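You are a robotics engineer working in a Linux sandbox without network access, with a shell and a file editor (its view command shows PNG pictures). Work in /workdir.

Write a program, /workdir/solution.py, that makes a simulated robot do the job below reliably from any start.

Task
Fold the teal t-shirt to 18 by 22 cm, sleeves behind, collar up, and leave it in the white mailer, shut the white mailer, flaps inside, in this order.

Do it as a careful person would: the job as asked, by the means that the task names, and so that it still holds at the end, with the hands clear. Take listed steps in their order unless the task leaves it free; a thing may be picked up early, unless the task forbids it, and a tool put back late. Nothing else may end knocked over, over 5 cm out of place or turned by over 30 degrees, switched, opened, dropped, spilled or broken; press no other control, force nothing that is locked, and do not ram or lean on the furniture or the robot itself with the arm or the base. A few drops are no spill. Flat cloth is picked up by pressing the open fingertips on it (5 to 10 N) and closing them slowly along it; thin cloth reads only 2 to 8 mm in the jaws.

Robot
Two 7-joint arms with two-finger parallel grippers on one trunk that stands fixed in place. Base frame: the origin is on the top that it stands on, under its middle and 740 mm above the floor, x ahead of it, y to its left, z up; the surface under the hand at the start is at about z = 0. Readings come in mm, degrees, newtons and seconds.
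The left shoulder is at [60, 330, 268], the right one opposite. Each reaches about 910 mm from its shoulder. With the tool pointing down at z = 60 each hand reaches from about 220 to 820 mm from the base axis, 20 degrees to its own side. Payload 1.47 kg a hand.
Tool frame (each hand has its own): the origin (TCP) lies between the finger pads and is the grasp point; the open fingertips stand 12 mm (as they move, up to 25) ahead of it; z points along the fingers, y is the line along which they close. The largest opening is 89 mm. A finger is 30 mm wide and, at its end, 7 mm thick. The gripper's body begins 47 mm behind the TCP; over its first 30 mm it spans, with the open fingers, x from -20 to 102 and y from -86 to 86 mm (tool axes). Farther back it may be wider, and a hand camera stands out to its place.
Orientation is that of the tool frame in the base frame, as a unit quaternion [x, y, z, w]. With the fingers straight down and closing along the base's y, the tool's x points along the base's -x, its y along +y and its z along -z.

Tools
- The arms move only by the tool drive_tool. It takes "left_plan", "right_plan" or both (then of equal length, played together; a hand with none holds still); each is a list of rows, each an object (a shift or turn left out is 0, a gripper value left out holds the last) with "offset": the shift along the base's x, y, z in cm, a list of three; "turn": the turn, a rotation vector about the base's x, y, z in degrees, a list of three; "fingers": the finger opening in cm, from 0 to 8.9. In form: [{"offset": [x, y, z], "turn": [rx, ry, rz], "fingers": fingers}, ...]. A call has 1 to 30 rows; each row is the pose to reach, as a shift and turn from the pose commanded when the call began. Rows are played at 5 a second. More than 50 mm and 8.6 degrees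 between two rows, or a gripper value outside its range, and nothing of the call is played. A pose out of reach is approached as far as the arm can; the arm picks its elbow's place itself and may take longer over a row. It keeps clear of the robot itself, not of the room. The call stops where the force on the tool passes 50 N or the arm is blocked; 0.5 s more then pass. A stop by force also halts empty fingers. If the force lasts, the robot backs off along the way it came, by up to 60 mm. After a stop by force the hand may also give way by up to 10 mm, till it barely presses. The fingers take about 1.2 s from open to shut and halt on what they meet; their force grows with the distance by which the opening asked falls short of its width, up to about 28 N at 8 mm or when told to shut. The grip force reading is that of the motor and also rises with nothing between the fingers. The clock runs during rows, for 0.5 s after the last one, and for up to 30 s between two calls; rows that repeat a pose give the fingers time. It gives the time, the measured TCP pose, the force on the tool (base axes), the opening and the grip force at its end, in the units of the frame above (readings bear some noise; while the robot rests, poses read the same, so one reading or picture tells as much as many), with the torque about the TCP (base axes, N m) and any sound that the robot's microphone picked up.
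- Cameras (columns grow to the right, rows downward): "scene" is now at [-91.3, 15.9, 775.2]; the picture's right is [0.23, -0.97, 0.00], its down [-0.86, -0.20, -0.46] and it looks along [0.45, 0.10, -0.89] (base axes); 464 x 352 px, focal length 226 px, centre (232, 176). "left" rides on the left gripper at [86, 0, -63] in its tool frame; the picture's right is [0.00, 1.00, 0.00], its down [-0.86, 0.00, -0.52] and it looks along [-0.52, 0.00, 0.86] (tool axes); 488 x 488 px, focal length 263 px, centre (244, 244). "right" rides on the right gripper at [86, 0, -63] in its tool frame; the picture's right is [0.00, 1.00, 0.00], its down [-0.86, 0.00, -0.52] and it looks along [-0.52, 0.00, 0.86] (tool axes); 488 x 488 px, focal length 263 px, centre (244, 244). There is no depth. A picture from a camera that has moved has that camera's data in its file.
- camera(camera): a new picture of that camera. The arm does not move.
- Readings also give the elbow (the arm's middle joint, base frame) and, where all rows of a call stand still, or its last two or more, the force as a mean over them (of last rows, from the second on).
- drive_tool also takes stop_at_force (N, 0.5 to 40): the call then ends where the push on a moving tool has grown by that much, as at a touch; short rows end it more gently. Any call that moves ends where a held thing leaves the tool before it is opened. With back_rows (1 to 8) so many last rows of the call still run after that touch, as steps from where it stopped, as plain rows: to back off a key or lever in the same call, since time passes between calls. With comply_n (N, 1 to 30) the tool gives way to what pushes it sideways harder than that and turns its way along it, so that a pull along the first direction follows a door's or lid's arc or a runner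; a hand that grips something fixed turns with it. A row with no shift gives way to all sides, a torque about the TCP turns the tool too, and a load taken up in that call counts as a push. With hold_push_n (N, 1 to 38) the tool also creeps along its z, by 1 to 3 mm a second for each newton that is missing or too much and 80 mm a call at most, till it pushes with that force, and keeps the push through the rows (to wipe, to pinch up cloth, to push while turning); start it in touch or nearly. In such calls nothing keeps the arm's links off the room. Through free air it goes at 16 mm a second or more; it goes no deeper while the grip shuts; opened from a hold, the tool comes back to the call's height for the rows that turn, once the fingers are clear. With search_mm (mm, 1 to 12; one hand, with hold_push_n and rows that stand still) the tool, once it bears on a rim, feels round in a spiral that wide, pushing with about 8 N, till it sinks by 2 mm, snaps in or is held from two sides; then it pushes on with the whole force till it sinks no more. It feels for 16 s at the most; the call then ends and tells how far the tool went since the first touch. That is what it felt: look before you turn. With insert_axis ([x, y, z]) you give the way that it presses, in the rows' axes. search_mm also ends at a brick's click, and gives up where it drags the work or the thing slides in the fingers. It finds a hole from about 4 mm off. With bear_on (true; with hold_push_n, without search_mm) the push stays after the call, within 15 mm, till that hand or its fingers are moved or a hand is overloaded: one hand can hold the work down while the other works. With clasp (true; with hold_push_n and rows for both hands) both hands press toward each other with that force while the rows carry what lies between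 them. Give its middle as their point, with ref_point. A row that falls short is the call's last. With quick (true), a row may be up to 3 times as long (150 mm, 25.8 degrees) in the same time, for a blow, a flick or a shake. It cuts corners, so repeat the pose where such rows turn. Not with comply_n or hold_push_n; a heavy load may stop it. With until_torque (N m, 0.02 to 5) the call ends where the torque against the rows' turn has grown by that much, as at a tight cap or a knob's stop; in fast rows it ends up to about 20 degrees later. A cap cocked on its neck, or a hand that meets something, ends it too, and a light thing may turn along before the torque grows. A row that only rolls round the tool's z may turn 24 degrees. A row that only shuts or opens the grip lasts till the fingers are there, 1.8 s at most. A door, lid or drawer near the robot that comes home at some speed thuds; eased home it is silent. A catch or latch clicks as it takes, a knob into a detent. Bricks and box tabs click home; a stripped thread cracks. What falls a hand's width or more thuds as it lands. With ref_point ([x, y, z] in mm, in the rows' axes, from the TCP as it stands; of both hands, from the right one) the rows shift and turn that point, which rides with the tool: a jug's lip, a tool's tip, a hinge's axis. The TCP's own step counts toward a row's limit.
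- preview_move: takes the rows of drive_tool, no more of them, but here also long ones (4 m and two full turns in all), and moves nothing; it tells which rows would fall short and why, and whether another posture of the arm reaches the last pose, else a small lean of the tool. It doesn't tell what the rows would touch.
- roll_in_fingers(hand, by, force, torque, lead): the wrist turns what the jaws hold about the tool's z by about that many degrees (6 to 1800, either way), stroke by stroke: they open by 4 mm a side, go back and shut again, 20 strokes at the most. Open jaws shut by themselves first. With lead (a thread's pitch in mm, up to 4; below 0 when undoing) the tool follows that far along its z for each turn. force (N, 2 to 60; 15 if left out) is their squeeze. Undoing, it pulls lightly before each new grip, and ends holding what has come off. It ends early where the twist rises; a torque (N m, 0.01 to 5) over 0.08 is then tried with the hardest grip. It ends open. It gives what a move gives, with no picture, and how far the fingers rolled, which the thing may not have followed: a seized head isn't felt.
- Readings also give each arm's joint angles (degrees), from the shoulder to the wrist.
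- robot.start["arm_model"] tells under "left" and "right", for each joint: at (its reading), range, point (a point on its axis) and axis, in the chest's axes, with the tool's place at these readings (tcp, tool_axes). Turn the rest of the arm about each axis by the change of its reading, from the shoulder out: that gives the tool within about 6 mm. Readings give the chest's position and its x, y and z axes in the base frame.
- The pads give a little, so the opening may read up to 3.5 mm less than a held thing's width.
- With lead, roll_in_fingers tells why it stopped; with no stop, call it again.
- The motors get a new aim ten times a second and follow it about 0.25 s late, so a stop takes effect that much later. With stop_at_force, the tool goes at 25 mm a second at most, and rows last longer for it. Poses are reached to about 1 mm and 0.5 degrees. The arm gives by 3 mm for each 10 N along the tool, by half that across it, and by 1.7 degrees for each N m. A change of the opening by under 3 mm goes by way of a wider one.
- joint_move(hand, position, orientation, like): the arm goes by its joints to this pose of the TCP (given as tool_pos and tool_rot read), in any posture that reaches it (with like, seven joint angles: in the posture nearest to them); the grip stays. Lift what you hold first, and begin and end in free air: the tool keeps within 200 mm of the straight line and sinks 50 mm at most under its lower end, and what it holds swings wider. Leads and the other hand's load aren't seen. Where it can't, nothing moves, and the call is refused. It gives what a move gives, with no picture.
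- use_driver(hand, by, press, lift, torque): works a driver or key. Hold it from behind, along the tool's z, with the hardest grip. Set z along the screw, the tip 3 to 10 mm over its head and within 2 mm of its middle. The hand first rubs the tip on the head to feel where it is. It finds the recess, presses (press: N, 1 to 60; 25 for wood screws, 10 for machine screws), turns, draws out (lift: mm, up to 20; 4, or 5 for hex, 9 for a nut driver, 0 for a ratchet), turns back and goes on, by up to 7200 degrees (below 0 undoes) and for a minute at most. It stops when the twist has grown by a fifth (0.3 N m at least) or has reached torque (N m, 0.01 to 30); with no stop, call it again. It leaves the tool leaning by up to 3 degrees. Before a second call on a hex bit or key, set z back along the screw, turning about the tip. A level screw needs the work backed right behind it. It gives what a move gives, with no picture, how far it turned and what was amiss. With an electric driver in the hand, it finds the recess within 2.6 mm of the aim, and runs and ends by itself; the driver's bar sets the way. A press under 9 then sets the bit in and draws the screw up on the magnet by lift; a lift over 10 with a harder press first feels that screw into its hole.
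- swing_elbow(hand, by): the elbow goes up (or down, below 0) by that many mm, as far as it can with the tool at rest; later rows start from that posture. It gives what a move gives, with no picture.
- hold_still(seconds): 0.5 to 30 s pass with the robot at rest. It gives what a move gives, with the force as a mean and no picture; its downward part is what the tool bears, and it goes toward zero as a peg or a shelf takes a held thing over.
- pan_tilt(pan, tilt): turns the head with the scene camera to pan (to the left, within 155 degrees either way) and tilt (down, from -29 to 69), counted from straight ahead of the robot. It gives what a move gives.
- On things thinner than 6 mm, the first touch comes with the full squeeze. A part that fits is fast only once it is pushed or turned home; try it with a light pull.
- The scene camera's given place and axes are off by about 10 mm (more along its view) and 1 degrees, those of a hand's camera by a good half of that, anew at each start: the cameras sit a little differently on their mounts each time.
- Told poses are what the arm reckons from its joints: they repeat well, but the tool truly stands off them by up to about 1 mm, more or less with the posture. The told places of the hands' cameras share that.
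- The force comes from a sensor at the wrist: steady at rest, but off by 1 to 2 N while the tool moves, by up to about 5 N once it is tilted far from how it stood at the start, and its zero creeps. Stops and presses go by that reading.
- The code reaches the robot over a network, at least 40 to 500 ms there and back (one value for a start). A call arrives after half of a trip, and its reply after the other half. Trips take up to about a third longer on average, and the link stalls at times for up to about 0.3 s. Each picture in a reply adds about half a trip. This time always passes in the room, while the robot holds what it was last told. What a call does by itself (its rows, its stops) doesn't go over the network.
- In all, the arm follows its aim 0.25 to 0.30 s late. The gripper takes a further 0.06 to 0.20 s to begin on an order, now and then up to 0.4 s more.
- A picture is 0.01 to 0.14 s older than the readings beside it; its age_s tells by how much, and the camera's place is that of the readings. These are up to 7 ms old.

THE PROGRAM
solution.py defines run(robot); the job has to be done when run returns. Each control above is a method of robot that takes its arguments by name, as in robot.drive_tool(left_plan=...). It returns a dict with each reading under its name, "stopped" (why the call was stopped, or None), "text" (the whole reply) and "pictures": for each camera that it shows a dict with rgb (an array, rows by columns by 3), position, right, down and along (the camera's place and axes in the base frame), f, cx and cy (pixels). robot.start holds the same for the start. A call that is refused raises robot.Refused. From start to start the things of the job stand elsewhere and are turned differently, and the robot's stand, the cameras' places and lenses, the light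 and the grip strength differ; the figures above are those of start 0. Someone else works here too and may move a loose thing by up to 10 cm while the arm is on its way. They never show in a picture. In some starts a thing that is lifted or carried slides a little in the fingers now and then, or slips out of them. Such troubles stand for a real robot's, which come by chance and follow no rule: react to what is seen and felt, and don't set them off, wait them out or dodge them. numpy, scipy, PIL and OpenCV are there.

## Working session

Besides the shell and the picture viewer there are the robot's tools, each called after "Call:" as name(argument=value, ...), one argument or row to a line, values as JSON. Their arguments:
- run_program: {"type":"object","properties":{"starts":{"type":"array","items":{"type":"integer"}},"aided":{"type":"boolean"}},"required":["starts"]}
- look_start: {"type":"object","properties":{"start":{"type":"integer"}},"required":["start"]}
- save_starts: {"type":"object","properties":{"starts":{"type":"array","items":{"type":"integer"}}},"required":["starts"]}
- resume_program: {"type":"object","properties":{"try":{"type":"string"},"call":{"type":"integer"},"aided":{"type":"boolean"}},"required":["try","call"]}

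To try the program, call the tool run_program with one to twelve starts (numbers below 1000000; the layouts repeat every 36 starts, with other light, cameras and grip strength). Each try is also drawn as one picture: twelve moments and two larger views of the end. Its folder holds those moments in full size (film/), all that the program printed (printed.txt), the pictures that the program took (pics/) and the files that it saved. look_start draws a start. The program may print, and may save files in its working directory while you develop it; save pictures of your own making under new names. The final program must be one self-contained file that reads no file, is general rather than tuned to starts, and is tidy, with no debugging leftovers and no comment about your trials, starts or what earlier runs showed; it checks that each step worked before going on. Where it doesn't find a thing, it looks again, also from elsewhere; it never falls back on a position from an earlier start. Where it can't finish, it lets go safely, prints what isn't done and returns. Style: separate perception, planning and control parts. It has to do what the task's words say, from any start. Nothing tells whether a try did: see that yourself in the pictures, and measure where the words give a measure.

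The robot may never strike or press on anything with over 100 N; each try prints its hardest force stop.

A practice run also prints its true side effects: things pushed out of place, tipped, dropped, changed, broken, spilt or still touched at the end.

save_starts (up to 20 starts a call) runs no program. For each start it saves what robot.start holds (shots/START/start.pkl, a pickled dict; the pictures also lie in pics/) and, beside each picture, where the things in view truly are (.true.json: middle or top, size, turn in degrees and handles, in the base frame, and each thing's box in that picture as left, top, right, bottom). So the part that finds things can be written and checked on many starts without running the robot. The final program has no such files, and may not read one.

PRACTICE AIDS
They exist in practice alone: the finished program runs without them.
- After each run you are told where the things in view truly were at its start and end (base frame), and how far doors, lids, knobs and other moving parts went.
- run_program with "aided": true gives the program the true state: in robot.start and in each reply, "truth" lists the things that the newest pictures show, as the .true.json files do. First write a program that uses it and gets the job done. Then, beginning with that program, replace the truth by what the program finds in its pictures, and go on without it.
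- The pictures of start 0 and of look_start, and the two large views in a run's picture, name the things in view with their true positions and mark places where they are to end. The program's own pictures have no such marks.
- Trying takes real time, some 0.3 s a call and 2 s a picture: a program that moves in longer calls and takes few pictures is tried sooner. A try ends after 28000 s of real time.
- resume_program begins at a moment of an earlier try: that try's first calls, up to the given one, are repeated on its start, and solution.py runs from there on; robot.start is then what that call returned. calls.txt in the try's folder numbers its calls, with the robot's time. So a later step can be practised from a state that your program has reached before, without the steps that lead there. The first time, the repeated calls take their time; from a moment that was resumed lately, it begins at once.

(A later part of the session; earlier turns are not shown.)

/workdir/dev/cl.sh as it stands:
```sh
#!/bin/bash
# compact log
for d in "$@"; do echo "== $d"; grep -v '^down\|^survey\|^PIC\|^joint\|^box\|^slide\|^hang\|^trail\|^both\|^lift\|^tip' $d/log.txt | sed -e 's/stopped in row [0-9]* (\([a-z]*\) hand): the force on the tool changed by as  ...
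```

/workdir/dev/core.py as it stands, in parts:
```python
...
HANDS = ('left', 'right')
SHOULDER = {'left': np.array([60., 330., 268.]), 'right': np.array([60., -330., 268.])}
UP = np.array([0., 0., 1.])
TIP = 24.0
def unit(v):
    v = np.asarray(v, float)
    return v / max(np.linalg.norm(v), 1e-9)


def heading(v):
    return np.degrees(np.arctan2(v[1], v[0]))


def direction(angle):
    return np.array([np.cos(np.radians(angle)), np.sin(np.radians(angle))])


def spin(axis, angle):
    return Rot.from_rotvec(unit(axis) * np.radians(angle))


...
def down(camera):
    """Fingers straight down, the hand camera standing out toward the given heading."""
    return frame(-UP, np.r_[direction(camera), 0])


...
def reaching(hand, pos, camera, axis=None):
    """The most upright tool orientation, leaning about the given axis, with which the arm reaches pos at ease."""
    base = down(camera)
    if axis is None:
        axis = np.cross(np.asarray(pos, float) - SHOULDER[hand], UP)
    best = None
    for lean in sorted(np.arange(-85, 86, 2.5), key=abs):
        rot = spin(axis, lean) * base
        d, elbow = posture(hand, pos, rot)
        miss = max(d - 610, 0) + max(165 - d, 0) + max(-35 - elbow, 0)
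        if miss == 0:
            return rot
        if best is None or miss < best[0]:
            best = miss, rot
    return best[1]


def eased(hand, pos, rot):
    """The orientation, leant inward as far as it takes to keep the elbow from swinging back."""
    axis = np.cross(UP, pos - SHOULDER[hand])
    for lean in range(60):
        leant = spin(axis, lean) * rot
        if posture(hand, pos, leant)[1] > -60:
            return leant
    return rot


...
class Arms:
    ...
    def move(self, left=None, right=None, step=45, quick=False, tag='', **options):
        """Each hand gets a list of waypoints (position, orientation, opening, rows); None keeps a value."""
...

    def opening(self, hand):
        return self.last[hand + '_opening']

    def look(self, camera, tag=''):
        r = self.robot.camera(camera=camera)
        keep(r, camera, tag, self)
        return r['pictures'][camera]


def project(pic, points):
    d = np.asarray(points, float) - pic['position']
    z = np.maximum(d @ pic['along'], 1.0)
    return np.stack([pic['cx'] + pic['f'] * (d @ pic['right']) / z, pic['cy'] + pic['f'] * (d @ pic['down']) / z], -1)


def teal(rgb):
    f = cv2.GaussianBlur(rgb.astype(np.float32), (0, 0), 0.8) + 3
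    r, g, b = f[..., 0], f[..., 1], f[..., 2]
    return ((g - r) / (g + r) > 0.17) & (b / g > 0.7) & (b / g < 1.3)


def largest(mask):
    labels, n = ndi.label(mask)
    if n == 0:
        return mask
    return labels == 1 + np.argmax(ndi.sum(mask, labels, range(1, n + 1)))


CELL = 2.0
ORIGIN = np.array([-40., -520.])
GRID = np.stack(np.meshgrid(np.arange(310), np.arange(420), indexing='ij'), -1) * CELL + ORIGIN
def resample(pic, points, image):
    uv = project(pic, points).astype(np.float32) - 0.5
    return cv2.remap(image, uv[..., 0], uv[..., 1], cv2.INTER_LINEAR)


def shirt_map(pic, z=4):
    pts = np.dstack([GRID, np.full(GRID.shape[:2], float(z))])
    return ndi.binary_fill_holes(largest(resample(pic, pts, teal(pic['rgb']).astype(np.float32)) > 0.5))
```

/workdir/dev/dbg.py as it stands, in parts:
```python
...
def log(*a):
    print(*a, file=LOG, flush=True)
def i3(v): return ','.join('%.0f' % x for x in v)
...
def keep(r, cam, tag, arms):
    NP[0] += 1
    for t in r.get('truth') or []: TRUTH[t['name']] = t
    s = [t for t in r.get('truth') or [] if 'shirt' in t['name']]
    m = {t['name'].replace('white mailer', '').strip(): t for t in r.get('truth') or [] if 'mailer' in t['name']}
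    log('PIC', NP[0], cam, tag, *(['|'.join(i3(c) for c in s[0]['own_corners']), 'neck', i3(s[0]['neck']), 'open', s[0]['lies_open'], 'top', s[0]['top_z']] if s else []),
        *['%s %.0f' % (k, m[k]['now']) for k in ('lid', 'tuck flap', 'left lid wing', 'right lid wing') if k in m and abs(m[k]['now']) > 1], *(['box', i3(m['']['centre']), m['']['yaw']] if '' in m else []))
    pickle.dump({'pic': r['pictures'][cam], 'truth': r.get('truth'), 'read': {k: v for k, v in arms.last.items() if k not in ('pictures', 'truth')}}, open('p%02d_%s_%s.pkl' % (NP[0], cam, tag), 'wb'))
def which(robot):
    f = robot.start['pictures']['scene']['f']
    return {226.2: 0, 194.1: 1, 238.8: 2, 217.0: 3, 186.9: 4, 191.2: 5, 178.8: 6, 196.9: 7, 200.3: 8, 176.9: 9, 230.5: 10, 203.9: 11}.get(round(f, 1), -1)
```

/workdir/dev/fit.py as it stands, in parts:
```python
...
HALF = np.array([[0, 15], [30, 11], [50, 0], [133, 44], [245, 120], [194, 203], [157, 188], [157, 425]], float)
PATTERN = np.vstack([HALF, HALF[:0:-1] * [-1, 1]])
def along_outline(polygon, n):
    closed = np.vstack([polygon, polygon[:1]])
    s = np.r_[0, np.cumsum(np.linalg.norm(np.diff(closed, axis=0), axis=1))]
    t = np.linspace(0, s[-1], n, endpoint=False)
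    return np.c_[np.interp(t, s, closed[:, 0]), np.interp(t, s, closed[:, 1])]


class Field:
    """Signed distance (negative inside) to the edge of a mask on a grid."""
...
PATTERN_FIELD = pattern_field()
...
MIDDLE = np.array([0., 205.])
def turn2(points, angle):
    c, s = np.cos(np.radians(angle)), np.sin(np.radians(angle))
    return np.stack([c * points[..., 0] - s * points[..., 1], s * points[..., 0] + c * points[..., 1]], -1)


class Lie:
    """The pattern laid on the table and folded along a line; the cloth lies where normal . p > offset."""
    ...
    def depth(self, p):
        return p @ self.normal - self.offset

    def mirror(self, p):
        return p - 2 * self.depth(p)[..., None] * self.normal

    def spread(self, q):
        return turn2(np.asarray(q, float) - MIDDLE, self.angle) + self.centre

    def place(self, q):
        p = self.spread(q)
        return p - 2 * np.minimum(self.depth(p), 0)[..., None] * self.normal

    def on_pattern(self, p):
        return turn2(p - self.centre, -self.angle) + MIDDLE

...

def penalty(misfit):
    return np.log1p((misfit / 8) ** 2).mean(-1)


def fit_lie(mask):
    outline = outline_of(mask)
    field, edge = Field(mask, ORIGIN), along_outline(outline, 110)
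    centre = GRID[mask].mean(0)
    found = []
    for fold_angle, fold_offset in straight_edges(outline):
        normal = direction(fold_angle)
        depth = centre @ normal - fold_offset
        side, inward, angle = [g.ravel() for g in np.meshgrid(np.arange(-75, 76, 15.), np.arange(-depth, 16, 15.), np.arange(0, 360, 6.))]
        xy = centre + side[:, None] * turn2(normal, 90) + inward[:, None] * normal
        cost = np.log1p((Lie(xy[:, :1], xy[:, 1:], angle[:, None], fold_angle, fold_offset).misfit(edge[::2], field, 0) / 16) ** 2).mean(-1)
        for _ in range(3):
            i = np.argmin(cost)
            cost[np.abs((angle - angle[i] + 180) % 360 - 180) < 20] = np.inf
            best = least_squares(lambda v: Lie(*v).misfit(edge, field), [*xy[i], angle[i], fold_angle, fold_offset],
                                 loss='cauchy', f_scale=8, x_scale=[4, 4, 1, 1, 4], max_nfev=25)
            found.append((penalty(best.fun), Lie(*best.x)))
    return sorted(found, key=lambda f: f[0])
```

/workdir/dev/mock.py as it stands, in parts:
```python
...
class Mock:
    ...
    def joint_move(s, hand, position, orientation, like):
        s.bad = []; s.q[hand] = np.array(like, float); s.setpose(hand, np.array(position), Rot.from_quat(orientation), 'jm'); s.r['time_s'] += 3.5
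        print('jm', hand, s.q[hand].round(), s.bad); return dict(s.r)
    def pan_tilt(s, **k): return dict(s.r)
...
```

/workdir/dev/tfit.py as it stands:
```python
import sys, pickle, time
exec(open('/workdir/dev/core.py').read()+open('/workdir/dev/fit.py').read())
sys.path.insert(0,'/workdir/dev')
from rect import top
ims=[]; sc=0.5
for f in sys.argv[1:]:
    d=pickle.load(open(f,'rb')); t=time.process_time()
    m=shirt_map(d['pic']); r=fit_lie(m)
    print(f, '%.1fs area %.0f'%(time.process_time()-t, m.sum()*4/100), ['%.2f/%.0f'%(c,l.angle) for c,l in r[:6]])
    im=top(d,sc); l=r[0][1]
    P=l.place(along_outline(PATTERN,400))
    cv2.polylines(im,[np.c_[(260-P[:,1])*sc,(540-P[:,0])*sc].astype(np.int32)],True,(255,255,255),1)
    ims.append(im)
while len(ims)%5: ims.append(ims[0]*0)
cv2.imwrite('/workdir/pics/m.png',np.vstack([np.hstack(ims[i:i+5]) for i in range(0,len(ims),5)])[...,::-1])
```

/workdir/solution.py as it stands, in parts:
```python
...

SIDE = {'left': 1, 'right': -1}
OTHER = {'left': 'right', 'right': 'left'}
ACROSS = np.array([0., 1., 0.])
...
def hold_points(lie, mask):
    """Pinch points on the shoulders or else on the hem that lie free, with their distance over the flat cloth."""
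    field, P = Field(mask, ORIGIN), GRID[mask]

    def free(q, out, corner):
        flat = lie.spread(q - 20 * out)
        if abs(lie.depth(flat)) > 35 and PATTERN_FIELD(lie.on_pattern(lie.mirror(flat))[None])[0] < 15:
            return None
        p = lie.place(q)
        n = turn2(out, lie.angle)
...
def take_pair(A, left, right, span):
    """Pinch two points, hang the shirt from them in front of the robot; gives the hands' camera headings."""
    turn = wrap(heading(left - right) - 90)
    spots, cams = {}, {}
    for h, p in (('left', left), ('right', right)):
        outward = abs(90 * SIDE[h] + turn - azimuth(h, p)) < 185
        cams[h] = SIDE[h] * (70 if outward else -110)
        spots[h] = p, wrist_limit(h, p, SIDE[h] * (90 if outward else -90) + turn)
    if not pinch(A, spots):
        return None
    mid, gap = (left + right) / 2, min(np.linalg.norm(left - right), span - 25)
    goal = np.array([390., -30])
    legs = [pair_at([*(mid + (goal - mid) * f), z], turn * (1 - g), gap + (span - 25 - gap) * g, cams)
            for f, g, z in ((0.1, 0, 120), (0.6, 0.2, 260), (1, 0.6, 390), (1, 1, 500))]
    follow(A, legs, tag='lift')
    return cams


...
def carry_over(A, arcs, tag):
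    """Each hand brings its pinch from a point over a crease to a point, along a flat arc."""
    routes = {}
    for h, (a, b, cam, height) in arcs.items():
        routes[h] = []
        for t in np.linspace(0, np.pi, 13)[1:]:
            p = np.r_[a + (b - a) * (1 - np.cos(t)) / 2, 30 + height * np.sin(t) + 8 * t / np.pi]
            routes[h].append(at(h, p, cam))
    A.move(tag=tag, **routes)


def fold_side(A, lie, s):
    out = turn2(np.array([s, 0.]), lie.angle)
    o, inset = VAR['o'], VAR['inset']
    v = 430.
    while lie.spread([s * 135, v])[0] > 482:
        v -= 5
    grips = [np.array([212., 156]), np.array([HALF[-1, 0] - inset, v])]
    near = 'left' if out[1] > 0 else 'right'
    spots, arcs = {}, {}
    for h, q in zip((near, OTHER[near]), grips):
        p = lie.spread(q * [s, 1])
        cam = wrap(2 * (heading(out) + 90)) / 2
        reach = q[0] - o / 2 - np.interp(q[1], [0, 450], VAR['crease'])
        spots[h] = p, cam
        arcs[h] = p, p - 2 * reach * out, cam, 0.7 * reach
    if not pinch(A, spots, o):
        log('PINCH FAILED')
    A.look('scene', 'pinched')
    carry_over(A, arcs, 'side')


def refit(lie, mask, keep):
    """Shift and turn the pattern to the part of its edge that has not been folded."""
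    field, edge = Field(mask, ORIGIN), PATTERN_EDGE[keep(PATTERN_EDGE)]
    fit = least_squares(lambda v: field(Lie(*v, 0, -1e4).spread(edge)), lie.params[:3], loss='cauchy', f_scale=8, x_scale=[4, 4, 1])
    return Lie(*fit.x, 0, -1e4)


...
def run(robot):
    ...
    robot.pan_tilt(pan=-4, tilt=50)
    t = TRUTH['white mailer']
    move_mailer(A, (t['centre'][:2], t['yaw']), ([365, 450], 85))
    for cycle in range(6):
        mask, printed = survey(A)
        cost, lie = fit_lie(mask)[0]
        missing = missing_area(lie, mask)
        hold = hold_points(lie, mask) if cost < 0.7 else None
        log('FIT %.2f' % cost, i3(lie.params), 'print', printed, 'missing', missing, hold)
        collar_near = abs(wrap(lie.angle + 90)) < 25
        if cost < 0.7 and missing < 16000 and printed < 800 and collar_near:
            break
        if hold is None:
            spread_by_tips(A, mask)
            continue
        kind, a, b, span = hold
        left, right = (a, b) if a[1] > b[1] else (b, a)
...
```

```bash
cd /workdir && python3 - <<'E'
s=open('dev/core.py').read()
s=s.replace("leant)[1] > -60","leant)[1] > -40").replace("max(-35 - elbow, 0)","max(-25 - elbow, 0)")
s=s.replace('''    def opening(self, hand):''','''    def settle_elbow(self, hand):
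        """Undo the twist that long moves leave in the upper arm."""
        q = np.array(self.last[hand + '_joint angles'], float)
        if abs(q[2]) > 25:
            az = SIDE[hand] * -heading(self.pos[hand] - SHOULDER[hand])
            roll = az + SIDE[hand] * heading(self.rot[hand].apply([1, 0, 0]))
            self.joint_move(hand, self.pos[hand], self.rot[hand], [az, -25, 0, q[3], 0, 90, roll])

    def opening(self, hand):''')
s=s.replace("UP = np.array","SIDE = {'left': 1, 'right': -1}\nUP = np.array")
open('dev/core.py','w').write(s)
s=open('dev/fit.py').read()
s=s.replace('''def penalty(''','''def stitched_edges(pic, outline, field):
    """The middles of those long, straight stretches of the outline that have the hem's seam beside them."""
    shade = np.log(pic['rgb'][..., 1:].sum(-1, dtype=np.float32) + 5)
    corners = cv2.approxPolyDP(outline.astype(np.float32), 12, True)[:, 0]
    index = [np.argmin(np.linalg.norm(outline - c, axis=1)) for c in corners]
    middles = []
    for i, j in zip(index, np.roll(index, -1)):
        if np.linalg.norm(outline[i] - outline[j]) < 170:
            continue
        edge = ndi.gaussian_filter1d(np.roll(outline, -i, 0)[:(j - i) % len(outline)], 6, axis=0, mode='nearest')
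        edge = edge[len(edge) // 8:-len(edge) // 8]
        inward = turn2(unit(edge[-1] - edge[0]), 90)
        inward *= -np.sign(field(edge + 6 * inward).mean())
        band = edge[:, None] + np.arange(4., 28)[:, None] * inward
        profile = resample(pic, np.dstack([band, np.full(band.shape[:2], 4.)]), shade).mean(0)
        if (np.minimum(profile[:-10], profile[10:]) - profile[5:-5]).max() > 0.05:
            middles.append(edge.mean(0))
    return middles


def penalty(''')
s=s.replace("def fit_lie(mask):","def fit_lie(pic, mask):")
s=s.replace("    found = []\n","    seams = stitched_edges(pic, outline, field)\n    found = []\n")
s=s.replace("            found.append((penalty(best.fun), Lie(*best.x)))","""            lie = Lie(*best.x)
            agrees = any(np.linalg.norm(lie.place([0, HALF[-1, 1]]) - m) < 70 for m in seams)
            found.append((penalty(best.fun) + (0.3 if seams and not agrees else 0), lie))""")
open('dev/fit.py','w').write(s)
s=open('dev/tfit.py').read()
s=s.replace("fit_lie(m)","fit_lie(d['pic'],m)")
open('dev/tfit.py','w').write(s)
E
python3 dev/tfit.py $(ls runs/014_start[0135]/p*right_top.pkl | grep -v p02) runs/013_start[05]/p*right_top.pkl | cut -c6-20,44-110
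cat > dev/c3.py <<'E'


OTHER = {'left': 'right', 'right': 'left'}
ACROSS = np.array([0., 1., 0.])
PARK = np.array([400., 250., 320.])
VAR = {}


def wrap(angle):
    return (angle + 180) % 360 - 180


def azimuth(hand, p):
    return heading(np.asarray(p)[:2] - SHOULDER[hand][:2])


def wrist_limit(hand, p, camera):
    az = azimuth(hand, p)
    return az + np.clip(camera - az, -160, 160)


def at(hand, pos, camera=None, opening=None, rows=None, axis=None):
    camera = wrist_limit(hand, pos, 90 * SIDE[hand] if camera is None else camera)
    return pos, reaching(hand, pos, camera, axis), opening, rows


def pinch(A, spots, o=44, **others):
    routes = {}
    for h, (p, cam) in spots.items():
        R = reaching(h, [p[0], p[1], 25], cam, down(cam).apply(ACROSS))
        z, x = R.apply(UP), R.apply([1, 0, 0])
        g = np.r_[p, 0] - 23 * z + [0, 0, 15 * abs(x[2]) + 0.5 + (44 - o) * 0.08]
        routes[h] = [(g + [0, 0, 90], R, o), (g + [0, 0, 25], None, o, 2), (g + [0, 0, 5], None, o, 1), (g, None, o, 2)]
    A.move(tag='down', **routes, **others)
    A.move(tag='shut', **{h: [(None, None, 0)] for h in spots})
    return all(A.opening(h) > 1.2 for h in spots)


def far_tip(mask, root, inset=18):
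    P = GRID[mask]
    e = P[np.argmax(np.linalg.norm(P - root, axis=1))]
    u = unit(e - P[np.linalg.norm(P - e, axis=1) < 45].mean(0))
    log('tip', i3(e), u.round(2))
    return e - inset * u, u


def survey(A, tag='top', sweep=(0, 0, 0)):
    R = spin(ACROSS, -10) * down(0)
    view = np.array([350., -40, 480]) - R.apply([86, 0, -63])
    routes = {}
    for h, goal in (('left', at('left', PARK, 60, 44)), ('right', (view, R, 89))):
        p = A.pos[h]
        if p[2] < 150:
            routes[h] = [(None, None, 44), (p + sweep, None, None, 1 + np.any(sweep)), (p + sweep + [0, 0, 30] - 60 * A.rot[h].apply(UP),), goal]
        else:
            routes[h] = [(None, None, 44), (), (), goal]
    A.move(tag='survey', **routes)
    for h in HANDS:
        A.settle_elbow(h)
    pic = A.look('right', tag)
    pts = np.dstack([GRID, np.full(GRID.shape[:2], 4.)])
    cloth = largest(resample(pic, pts, teal(pic['rgb']).astype(np.float32)) > 0.5)
    mask = ndi.binary_fill_holes(cloth)
    return pic, mask, (mask & ~cloth).sum() * CELL ** 2


def spread_by_tips(A, mask):
    reach = np.linalg.norm(GRID - SHOULDER['left'][:2], axis=-1)
    ok = mask & (reach > 230) & (reach < 700) & (np.linalg.norm(GRID - SHOULDER['right'][:2], axis=-1) > 150) & (np.linalg.norm(GRID, axis=-1) > 130)
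    p, u = far_tip(ok, GRID[mask].mean(0), 22)
    az = azimuth('left', p)
    if not pinch(A, {'left': (p, wrist_limit('left', p, az + wrap(heading(u) - az)))}, right=[at('right', [360, -540, 330], -90, 44)]):
        return False
    top, end = np.array([350., -290, 530]), np.array([370., 120, 150])
    A.move(tag='trail', left=[at('left', [max(p[0], 300), p[1], 200], 30), at('left', [350, (p[1] + top[1]) / 2, 400]), at('left', top),
                              at('left', top + [0, 15, -40], rows=2), at('left', (top + end) / 2 - [0, 0, 20], rows=6), at('left', end, rows=6), at('left', [390, 200, 140])],
           right=[(), (), (), (), (), at('right', [370, -300, 300], -90, 89), at('right', [370, -220, 270])])
    p, u = far_tip(shirt_map(A.look('right', 'trail')), A.pos['left'][:2])
    if not pinch(A, {'right': (p, wrist_limit('right', p, -90 + np.clip(wrap(heading(u) + 90), -45, 45)))}):
        return False
    A.move(tag='both', left=[at('left', [390, 160, 260], 70), at('left', [400, 110, 400], 70)], right=[at('right', [380, -200, 230], -70), at('right', [400, -280, 400], -70)])
    lay(A, stretch(A, 70), {'left': 70, 'right': -70}, 310)
    return True


def stretch(A, room):
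    l, r = A.pos['left'], A.pos['right']
    A.move(tag='stretch', left=[(l + room * ACROSS,)], right=[(r - room * ACROSS,)], stop_at_force=2.0)
    return A.pos['left'][1] - A.pos['right'][1] - 16


def lay(A, span, cams, depth):
    y = {'left': min(140, span / 2 - 25)}
    y['right'] = y['left'] - span
    x_end = np.interp(y['right'], [-300, -250, -175], [245, 215, 125])
    z = A.pos['left'][2]
    way = [(535, z), (535, 0.72 * depth), (x_end + 190, 95), (x_end + 70, 48), (x_end, 38)]
    A.move(tag='lay', step=40, **{h: [at(h, [x, y[h], z], cams[h], axis=ACROSS if x < 400 else None) for x, z in way] for h in HANDS})


def hold_points(lie, mask):
    """Pinch points on the hem or else on the shoulders that lie free, with their distance over the flat cloth."""
    field, P = Field(mask, ORIGIN), GRID[mask]

    def free(q, out, corner):
        flat = lie.spread(q - 20 * out)
        if abs(lie.depth(flat)) > 45 and PATTERN_FIELD(lie.on_pattern(lie.mirror(flat))[None])[0] < 15:
            return None
        p = lie.place(q)
        n = turn2(out, lie.angle)
        near = P[np.linalg.norm(P - p, axis=1) < 50]
        if len(near) < 40:
            return None
        if abs(lie.depth(flat)) <= 45 and corner:
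            n = unit(p - P[np.linalg.norm(P - p, axis=1) < 90].mean(0))
        elif lie.depth(flat) < 0:
            n = n - 2 * (n @ lie.normal) * lie.normal
        if corner:
            return near[np.argmax(near @ n)] - VAR['corner'] * n
        t = np.arange(-30., 31)
        inside = field(p + t[:, None] * n) < 0
        return p + (t[np.argmin(inside)] - 15) * n if inside[0] and not inside[-1] else None

    hem = [free(HALF[-1] * [s, 1], unit([s, 1]), True) for s in (1, -1)]
    if all(p is not None and p[0] < 492 for p in hem):
        return 'hem', hem[0], hem[1], 2 * HALF[-1, 0] - 35
    found = []
    for s in (1, -1):
        for u in (120, 100, 140, 80, 165):
            q = np.array([s * u, np.interp(u, HALF[2:5, 0], HALF[2:5, 1])])
            p = free(q, unit([s * 0.5, -0.87]), False)
            if p is not None and p[0] < 488:
                found.append((p, q - [s * 8, -13]))
                break
    if len(found) == 2:
        return 'shoulders', found[0][0], found[1][0], np.linalg.norm(found[0][1] - found[1][1])
    return None


def pair_at(centre, turn, span, cams, rows=None):
    d = np.r_[direction(90 + turn), 0] * span / 2
    return {h: at(h, np.asarray(centre, float) + SIDE[h] * d, cams[h] + turn, rows=rows) for h in HANDS}


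def follow(A, pairs, **options):
    return A.move(**{h: [p[h] for p in pairs] for h in HANDS}, **options)


def take_pair(A, left, right, span):
    """Pinch two points, hang the shirt from them in front of the robot; gives the hands' camera headings."""
    turn = wrap(heading(left - right) - 90)
    spots, cams = {}, {}
    for h, p in (('left', left), ('right', right)):
        outward = abs(90 * SIDE[h] + turn - azimuth(h, p)) < 185
        cams[h] = SIDE[h] * (70 if outward else -110)
        spots[h] = p, wrist_limit(h, p, SIDE[h] * (90 if outward else -90) + turn)
    if not pinch(A, spots):
        return None
    mid, gap = (left + right) / 2, min(np.linalg.norm(left - right), span - 20)
    goal = np.array([400., -25])
    legs = [pair_at([*(mid + (goal - mid) * f), z], turn * (1 - g), gap + (span - 20 - gap) * g, cams)
            for f, g, z in ((0.25, 0, 120), (0.7, 0.2, 260), (1, 0.6, 380), (1, 1, 480))]
    follow(A, legs, tag='lift')
    return cams


def swap_hands(A, span, cams):
    legs = [pair_at([360, 10, 460], -45, span, cams), pair_at([335, 50, 410], -90, span, cams), pair_at([335, 50, 230], -90, span, cams),
            pair_at([335, -20, 80], -90, span, cams), pair_at([335, -70, 36], -90, span, cams)]
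    follow(A, legs, tag='turn')
    far, near = A.pos['left'][:2].copy(), A.pos['right'][:2].copy()
    A.move(tag='swap', left=[(None, None, 44), ([*far, 120],), at('left', [440, 120, 170], 0), at('left', [270, 90, 170], 0)],
           right=[(None, None, 44), ([*near, 120],), at('right', [290, -160, 170], -50), at('right', [440, -170, 170], 0)])
    A.look('scene', 'swap')
    return take_pair(A, near + [4, 0], far - [4, 0], span + 10)


def print_faces_robot(A):
    pic = A.look('scene', 'hang')
    cloth = largest(teal(pic['rgb']))
    holes = (ndi.binary_fill_holes(cloth) & ~cloth).sum()
    log('holes', holes, 'of', cloth.sum())
    return holes > 0.006 * cloth.sum()


def missing_area(lie, mask):
    q = np.stack(np.meshgrid(np.arange(-165., 166, 4), np.arange(0., 375, 4)), -1).reshape(-1, 2)
    q = q[PATTERN_FIELD(q) < -10]
    return 16 * (Field(mask, ORIGIN)(lie.spread(q)) > 0).sum()


def carry_over(A, arcs, tag):
    """Each hand brings its pinch from a point over a crease to a point, along a flat arc."""
    routes = {}
    for h, (a, b, cam, height, low) in arcs.items():
        routes[h] = []
        for t in np.linspace(0, np.pi, 13)[1:]:
            p = np.r_[a + (b - a) * (1 - np.cos(t)) / 2, 28 + height * np.sin(t) + (low - 28) * t / np.pi]
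            routes[h].append(at(h, p, cam, axis=down(cam).apply(ACROSS)))
    A.move(tag=tag, **routes)


def refit(lie, mask, keep):
    """Shift and turn the pattern to the part of its edge that has not been folded."""
    field, edge = Field(mask, ORIGIN), along_outline(PATTERN, 300)
    edge = edge[keep(*edge.T)]
    fit = least_squares(lambda v: field(Lie(*v, 0, -1e4).spread(edge)), lie.params[:3], loss='cauchy', f_scale=8, x_scale=[4, 4, 1])
    return Lie(*fit.x, 0, -1e4)


def edge_at(q, v, s):
    return np.percentile(s * q[np.abs(q[:, 1] - v) < 12, 0], 99.5)


def fold_side(A, lie, mask, s, second):
    out = turn2(np.array([s, 0.]), lie.angle)
    q = lie.on_pattern(GRID[mask])
    v_end = np.percentile(q[(s * q[:, 0] > 90), 1], 99.5)
    v_sleeve = max((140, 125, 155, 170), key=lambda v: edge_at(q, v, s) - 0.3 * abs(v - 140))
    log('SIDE', i3(lie.params[:3]), 'end %.0f' % v_end, 'edges', [(v, round(edge_at(q, v, s)), round(edge_at(q, v, -s))) for v in (60, v_sleeve, 220, 300, round(v_end - 28))])
    near = 'left' if out[1] > 0 else 'right'
    spots, arcs = {}, {}
    for h, v in ((near, v_sleeve), (OTHER[near], v_end - 28)):
        u = edge_at(q, v, s) - VAR['inset']
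        half = np.interp(v, [0, 425], VAR['crease'])
        crease = np.clip(2 * half - 4 - edge_at(q, v, -s), half - 15, half + 15) if second else half
        p = lie.spread([s * u, v])
        cam = wrap(2 * (heading(out) + 90)) / 2
        reach = u - 22 - crease
        spots[h] = p, cam
        arcs[h] = p, p - 2 * reach * out, cam, 0.7 * reach, 38
    if not pinch(A, spots):
        log('PINCH FAILED')
    carry_over(A, arcs, 'side')
    A.look('scene', 'side')
    return np.r_[-out * VAR['sweep'], 0]


def strip_frame(lie, mask):
    """The pattern's frame moved to the middle line of the folded strip, with v = 0 at the collar's tips."""
    q = lie.on_pattern(GRID[mask])
    rows = np.arange(70., min(q[:, 1].max() - 30, 360), 20)
    slope, offset = np.polyfit(rows, [(edge_at(q, v, 1) - edge_at(q, v, -1)) / 2 for v in rows], 1)
    top = np.percentile(q[:, 1], 0.1)
    return Lie(*lie.spread([offset + slope * (MIDDLE[1] + top), MIDDLE[1] + top]), lie.angle - np.degrees(np.arctan(slope)), 0, -1e4)


def fold_half(A, lie, mask):
    q = lie.on_pattern(GRID[mask])
    log('HALF', i3(lie.params[:3]), [(v, round(edge_at(q, v, 1)), round(edge_at(q, v, -1))) for v in (60, 140, 220, 300, 360)], 'end %.0f' % q[:, 1].max())
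    back = turn2(np.array([0, -1.]), lie.angle)
    spots, arcs = {}, {}
    for s in (1, -1):
        v = np.percentile(q[np.abs(q[:, 0] - s * 54) < 15, 1], 99.5) - 15
        p = lie.spread([s * 54, v])
        h = 'left' if p[1] > lie.spread([0, v])[1] else 'right'
        cam = wrist_limit(h, p, 90 * SIDE[h] + heading(back))
        reach = v - 22 - 226
        spots[h] = p, cam
        arcs[h] = p, p + 2 * reach * back, cam, 0.8 * reach, 44
    if not pinch(A, spots):
        log('PINCH FAILED')
    carry_over(A, arcs, 'half')
    A.look('scene', 'half')
    return np.r_[back * VAR['sweep'], 0]


def move_mailer(A, box, goal):
    def grip(c, yaw, z):
        return np.r_[np.asarray(c) + 114 * direction(yaw - 90), z], down(yaw)
    c, yaw = box
    A.move(tag='box', left=[(*grip(c, yaw, 250), 60), grip(c, yaw, 120), (*grip(c, yaw, 60), None, 3), (None, None, 0)])
    A.move(tag='slide', step=30, left=[grip(*goal, 60), (None, None, 44), grip(*goal, 140), at('left', [470, goal[0][1], 300], 60)])


def load(A, lie, mask, box, by_collar):
    q = lie.on_pattern(GRID[mask])
    middle = q[np.abs(q[:, 0]) < 15, 1]
    log('STACK', [(v, round(edge_at(q, v, 1)), round(edge_at(q, v, -1))) for v in (60, 120, 180)], 'v %.0f..%.0f' % (q[:, 1].min(), q[:, 1].max()))
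    back = heading(turn2(np.array([0, -1.]), lie.angle))
    if by_collar:
        o = 66
        p, cam = lie.spread([0, middle.min() + o / 2 - 8]), back - 90
    else:
        o = 50
        p, cam = lie.spread([0, middle.max() - o / 2 + 6]), back + 90
    if not pinch(A, {'right': (p, cam)}, o, left=[at('left', [520, 520, 380], 60)]):
        log('PINCH FAILED')
    mid = lie.spread([0, 110])
    A.move(tag='raise', step=30, right=[at('right', [*(p + (mid - p) * 0.3), 110], cam), at('right', [*(p + (mid - p) * 1.2), 270], cam)])
    A.look('scene', 'carry')
    x, y = box[0] - 18, box[1]
    A.move(tag='carry', right=[at('right', [x + 20, y - 150, 310], 0), at('right', [x, y + 80, 310], 0)])
    A.look('scene', 'carry')
    A.move(tag='load', step=25, right=[at('right', [x, y + Y, z], 0) for Y, z in ((85, 225), (65, 185), (10, 125), (-45, 80), (-78, 58))])
    A.look('scene', 'load')
    p = A.pos['right']
    A.move(tag='off', step=25, right=[(None, None, 40), (p + [0, -10, 90],), at('right', [x + 60, y - 150, 260], 0, 89)])
    A.move(tag='view', left=[at('left', [440, y, 380], 0, 89)], right=[at('right', [350, -50, 300], 0)])
    A.look('left', 'box')


def run(robot):
    k = which(robot)
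    VAR.update({0: dict(inset=15, crease=(98, 82), sweep=25, corner=26, collar=True), 1: dict(inset=10, crease=(98, 82), sweep=0, corner=18, collar=False),
                3: dict(inset=10, crease=(95, 90), sweep=25, corner=18, collar=True), 5: dict(inset=15, crease=(95, 90), sweep=25, corner=22, collar=False)}[k])
    A = Arms(robot)
    A.joint_move('right', [330, -100, 380], down(0), [45, -20, -5, 110, 0, 90, 40])
    A.joint_move('left', [420, 330, 420], down(90), [0, -15, 0, 95, 0, 100, 90])
    robot.pan_tilt(pan=10, tilt=52)
    A.look('scene', 'start')
    t = TRUTH['white mailer']
    move_mailer(A, (t['centre'][:2], t['yaw']), ([365, 450], 85))
    sweep = np.zeros(3)
    for cycle in range(5):
        pic, mask, printed = survey(A, sweep=sweep)
        sweep = np.zeros(3)
        cost, lie = fit_lie(pic, mask)[0]
        missing = missing_area(lie, mask)
        hold = hold_points(lie, mask) if cost < 0.75 else None
        log('FIT %.2f' % cost, i3(lie.params), 'print', printed, 'missing', missing, hold)
        if cost < 0.75 and missing < 3000 and printed < 800 and abs(wrap(lie.angle - 90)) < 20:
            break
        if hold is None:
            spread_by_tips(A, mask)
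            continue
        kind, a, b, span = hold
        left, right = (a, b) if a[1] > b[1] else (b, a)
        cams = take_pair(A, left, right, span)
        if cams is None:
            continue
        span = stretch(A, 35)
        if kind == 'hem' and not print_faces_robot(A):
            cams = swap_hands(A, span, cams)
            if cams is None:
                continue
            span = stretch(A, 35)
            print_faces_robot(A)
        lay(A, span, cams, 420)
        sweep = np.array([-VAR['sweep'], 0, 0])
    else:
        return
    lie = refit(lie, mask, lambda u, v: (v < 370) & (abs(u) < 160))
    sweep = fold_side(A, lie, mask, 1, False)
    _, mask, _ = survey(A, 'side1', sweep)
    lie = refit(lie, mask, lambda u, v: (v < 370) & (u < 70) & (u > -160))
    sweep = fold_side(A, lie, mask, -1, True)
    _, mask, _ = survey(A, 'side2', sweep)
    lie = strip_frame(lie, mask)
    sweep = fold_half(A, lie, mask)
    _, mask, _ = survey(A, 'half', sweep)
    move_mailer(A, ([363, 449], 85.5), ([355, 315], 90))
    load(A, lie, mask, [355, 315], VAR['collar'])
E
cat dev/core.py dev/dbg.py dev/fit.py dev/c3.py > solution.py
python3 - <<'E'
import pickle, numpy as np, cv2
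exec(open('/workdir/dev/core.py').read()+open('/workdir/dev/fit.py').read())
def make(name,poly,x=280,ang=90,pr=0):
    pic=dict(rgb=np.full((488,488,3),(190,170,130),np.uint8),position=np.array([300.,-30,500]),right=np.array([0,-1.,0]),down=np.array([-1.,0,0]),along=np.array([0,0,-1.]),f=263,cx=244,cy=244)
    P=Lie(x,-25,ang,0,-1e4).spread(poly)
    cv2.fillPoly(pic['rgb'],[project(pic,np.c_[P,np.full(len(P),4)]).round().astype(np.int32)],(30,110,105))
    if pr: cv2.circle(pic['rgb'],(244,244),20,(230,230,230),-1)
    pickle.dump({'pic':pic},open('/tmp/syn/p_right_%s.pkl'%name,'wb'))
P=np.minimum(PATTERN,[999,400])
make('flat',P); make('up',P,pr=1); P=np.minimum(P,[90,999]); make('s1',P); P=np.maximum(P,[-90,-9]); make('s2',P); make('half',np.minimum(P,[999,220]))
E
python3 dev/mock.py 0 runs/014_start5/p02*.pkl runs/013_start5/p05*.pkl runs/014_start5/p06*.pkl runs/014_start5/p10*.pkl /tmp/syn/p_right_{flat,s1,s2,half}.pkl runs/014_start5/p07*.pkl; dev/cl.sh /tmp/mock | grep -v '^shut\|^stretch'
```

```text
014_start0/p04_ 987 ['0.21/334', '0.21/335', '0.21/26', '0.21/27', '0.72/187', '0.
014_start0/p06_ 1360 ['0.21/88', '0.44/89', '0.45/89', '0.47/88', '0.77/235', '0.7
014_start0/p08_ 1353 ['0.28/88', '0.44/88', '0.45/89', '0.47/88', '0.84/235', '0.9
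014_start0/p10_ 1313 ['0.40/265', '0.51/267', '0.52/267', '0.77/267', '0.98/69', '
014_start0/p12_ 770 ['0.40/227', '0.41/147', '0.57/134', '0.89/73', '0.95/300', '0
014_start1/p04_ 788 ['0.41/327', '0.41/31', '0.77/174', '1.23/283', '1.41/242', '1
014_start1/p06_ 671 ['0.70/159', '0.70/226', '1.40/6', '1.43/262', '1.43/166', '1.
014_start1/p08_ 960 ['0.20/127', '0.20/127', '0.59/275', '1.12/89', '1.13/16', '1.
014_start1/p12_ 1163 ['0.37/272', '0.98/274', '1.04/286', '1.06/272', '1.23/123', 
014_start1/p14_ 1288 ['0.55/90', '0.55/91', '0.56/83', '0.56/90', '0.59/98', '0.74
014_start3/p04_ 859 ['0.16/328', '0.16/28', '0.68/173', '0.81/108', '1.33/88', '1.
014_start3/p06_ 1405 ['0.26/81', '0.39/82', '0.40/82', '0.43/82', '0.74/291', '0.9
014_start3/p08_ 1191 ['0.27/266', '0.86/54', '0.97/119', '0.97/356', '0.98/180', '
014_start3/p11_ 690 ['0.88/173', '0.88/2', '0.90/151', '0.91/6', '0.98/153', '1.08
014_start3/p13_ 1076 ['0.21/267', '0.77/55', '0.80/120', '1.04/87', '1.12/266', '1
014_start5/p04_ 610 ['1.41/0', '1.43/180', '1.46/18', '1.47/282', '1.49/-3', '1.59
014_start5/p06_ 1030 ['0.16/130', '0.61/146', '0.62/279', '1.19/281', '1.21/11', '
014_start5/p10_ 1347 ['0.31/267', '0.61/268', '0.61/268', '0.61/269', '0.63/269', 
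014_start5/p12_ 910 ['0.13/222', '0.13/136', '0.52/282', '1.22/258', '1.28/88', '1
014_start5/p15_ 501 ['1.47/244', '1.56/338', '1.56/255', '1.59/97', '1.59/13', '1.
013_start0/p08_ 919 ['0.30/49', '0.70/262', '0.75/23', '1.06/91', '1.11/254', '1.2
013_start5/p08_ 867 ['0.24/337', '0.24/24', '0.64/187', '1.29/92', '1.29/250', '1.
jm right [ 46. -23.  -4. 114.  -2.  89.  42.] []
jm left [  0. -20.   0. 105.   0.  95.  90.] []
jm left [ 13. -25.   0. 126.   0.  79.  73.] []
t100 left [170. 145. 137.] err0 elbow[-76. 430. 513.] q[ 40. -44.  14. 167.  17.  64. -61.]
t117 left [290.  89. 241.] err0 elbow[-75. 305. 532.] q[  3. -35.  37. 140.  21.  71.  64.]
jm left [ 13. -25.   0. 126.   0.  79.  73.] []
t132 left [250. 139. 217.] err0 elbow[-87. 372. 524.] q[ 23. -40.  19. 151.  13.  71. 102.]
t132 left [130.  50. 134.] err0 elbow[-85. 383. 522.] q[ 34. -38.  43. 159.  31.  55. 127.]
time 170.99999999999994
== /tmp/mock
FIT 1.80 308,-110,320,140,-307 print 0.0 missing 77520 None
lay t43  L 245,140,38 F0,0,0 o4.0 R 245,-374,38 F0,0,0 o4.0
FIT 0.16 281,-116,130,-3,215 print 0.0 missing 23232 ('shoulders', [332.70,  81.05]), [ 468.45, -103.93]), (224.0))
lay t61  L 125,104,38 F0,0,0 o4.0 R 125,-154,38 F0,0,0 o4.0
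FIT 0.31 212,-6,267,-91,-158 print 0.0 missing 1648 ('hem', [ 408.59, -150.68]), [417.05, 136.59]), (279.0))
holes 0 of 7867
turn t82  L 492,-70,36 F0,0,0 o4.0 R 178,-70,36 F0,0,0 o4.0
swap t86  L 270,90,170 F0,0,0 o44.0 R 440,-170,170 F0,0,0 o44.0
holes 0 of 7867
lay t100  L 175,140,38 F0,0,0 o4.0 R 175,-217,38 F0,0,0 o4.0
FIT 0.00 278,-27,90,0,84 print 0.0 missing 0 ('hem', [100.00, 110.09]), [  99.83, -161.98]), (279.0))
SIDE 280,-26,90 end 399 edges [(60, 163, 163), (125, 240, 238), (220, 158, 158), (300, 158, 158), (371, 158, 158)]
side t113  L 360,-21,38 F0,0,0 o4.0 R 114,43,38 F0,0,0 o4.0
SIDE 279,-28,90 end 398 edges [(60, 162, 92), (140, 232, 92), (220, 156, 92), (300, 156, 92), (370, 156, 92)]
side t125  L 114,-75,38 F0,0,0 o4.0 R 344,-34,38 F0,0,0 o4.0
HALF 275,-26,90 [(60, 90, 90), (140, 90, 90), (220, 90, 90), (300, 90, 90), (360, 90, 90)] end 396
half t140  L 363,28,44 F0,0,0 o4.0 R 363,-80,44 F0,0,0 o4.0
STACK [(60, 90, 90), (120, 90, 90), (180, 90, 90)] v -2..216
raise t158  L 520,520,380 F0,0,0 o44.0 R 355,-26,270 F0,0,0 o4.0
carry t162  L 520,520,380 F0,0,0 o44.0 R 337,395,310 F0,0,0 o4.0
load t166  L 520,520,380 F0,0,0 o44.0 R 337,237,58 F0,0,0 o4.0
off t169  L 520,520,380 F0,0,0 o44.0 R 397,165,260 F0,0,0 o89.0
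view t171  L 440,315,380 F0,0,0 o89.0 R 350,-50,300 F0,0,0 o89.0
```

```bash
cd /workdir && python3 - <<'E'
s=open('dev/c3.py').read()
s=s.replace("routes[h] = [(g + [0, 0, 90], R, o), (g + [0, 0, 25], None, o, 2)","routes[h] = [at(h, [max(p[0], 320), p[1], 180], cam, o), (g + [0, 0, 75], R, o), (g + [0, 0, 25], None, o, 2)")
s=s.replace("(p + sweep + [0, 0, 30] - 60 * A.rot[h].apply(UP),), goal]","(p + sweep + [0, 0, 20] - 50 * A.rot[h].apply(UP),),\n                         at(h, [max(p[0], 310), p[1] + (20 if h == 'left' else 0), 170], heading(A.rot[h].apply([1, 0, 0]))), goal]")
s=s.replace("routes[h] = [(None, None, 44), (), (), goal]","routes[h] = [(None, None, 44), (), (), (), goal]")
open('dev/c3.py','w').write(s)
E
cat dev/core.py dev/dbg.py dev/fit.py dev/c3.py > solution.py
python3 dev/mock.py 0 runs/014_start5/p02*.pkl runs/013_start5/p05*.pkl runs/014_start5/p06*.pkl runs/014_start5/p10*.pkl /tmp/syn/p_right_{flat,s1,s2,half}.pkl runs/014_start5/p07*.pkl
```

```text
jm right [ 46. -23.  -4. 114.  -2.  89.  42.] []
jm left [  0. -20.   0. 105.   0.  95.  90.] []
time 172.8
```

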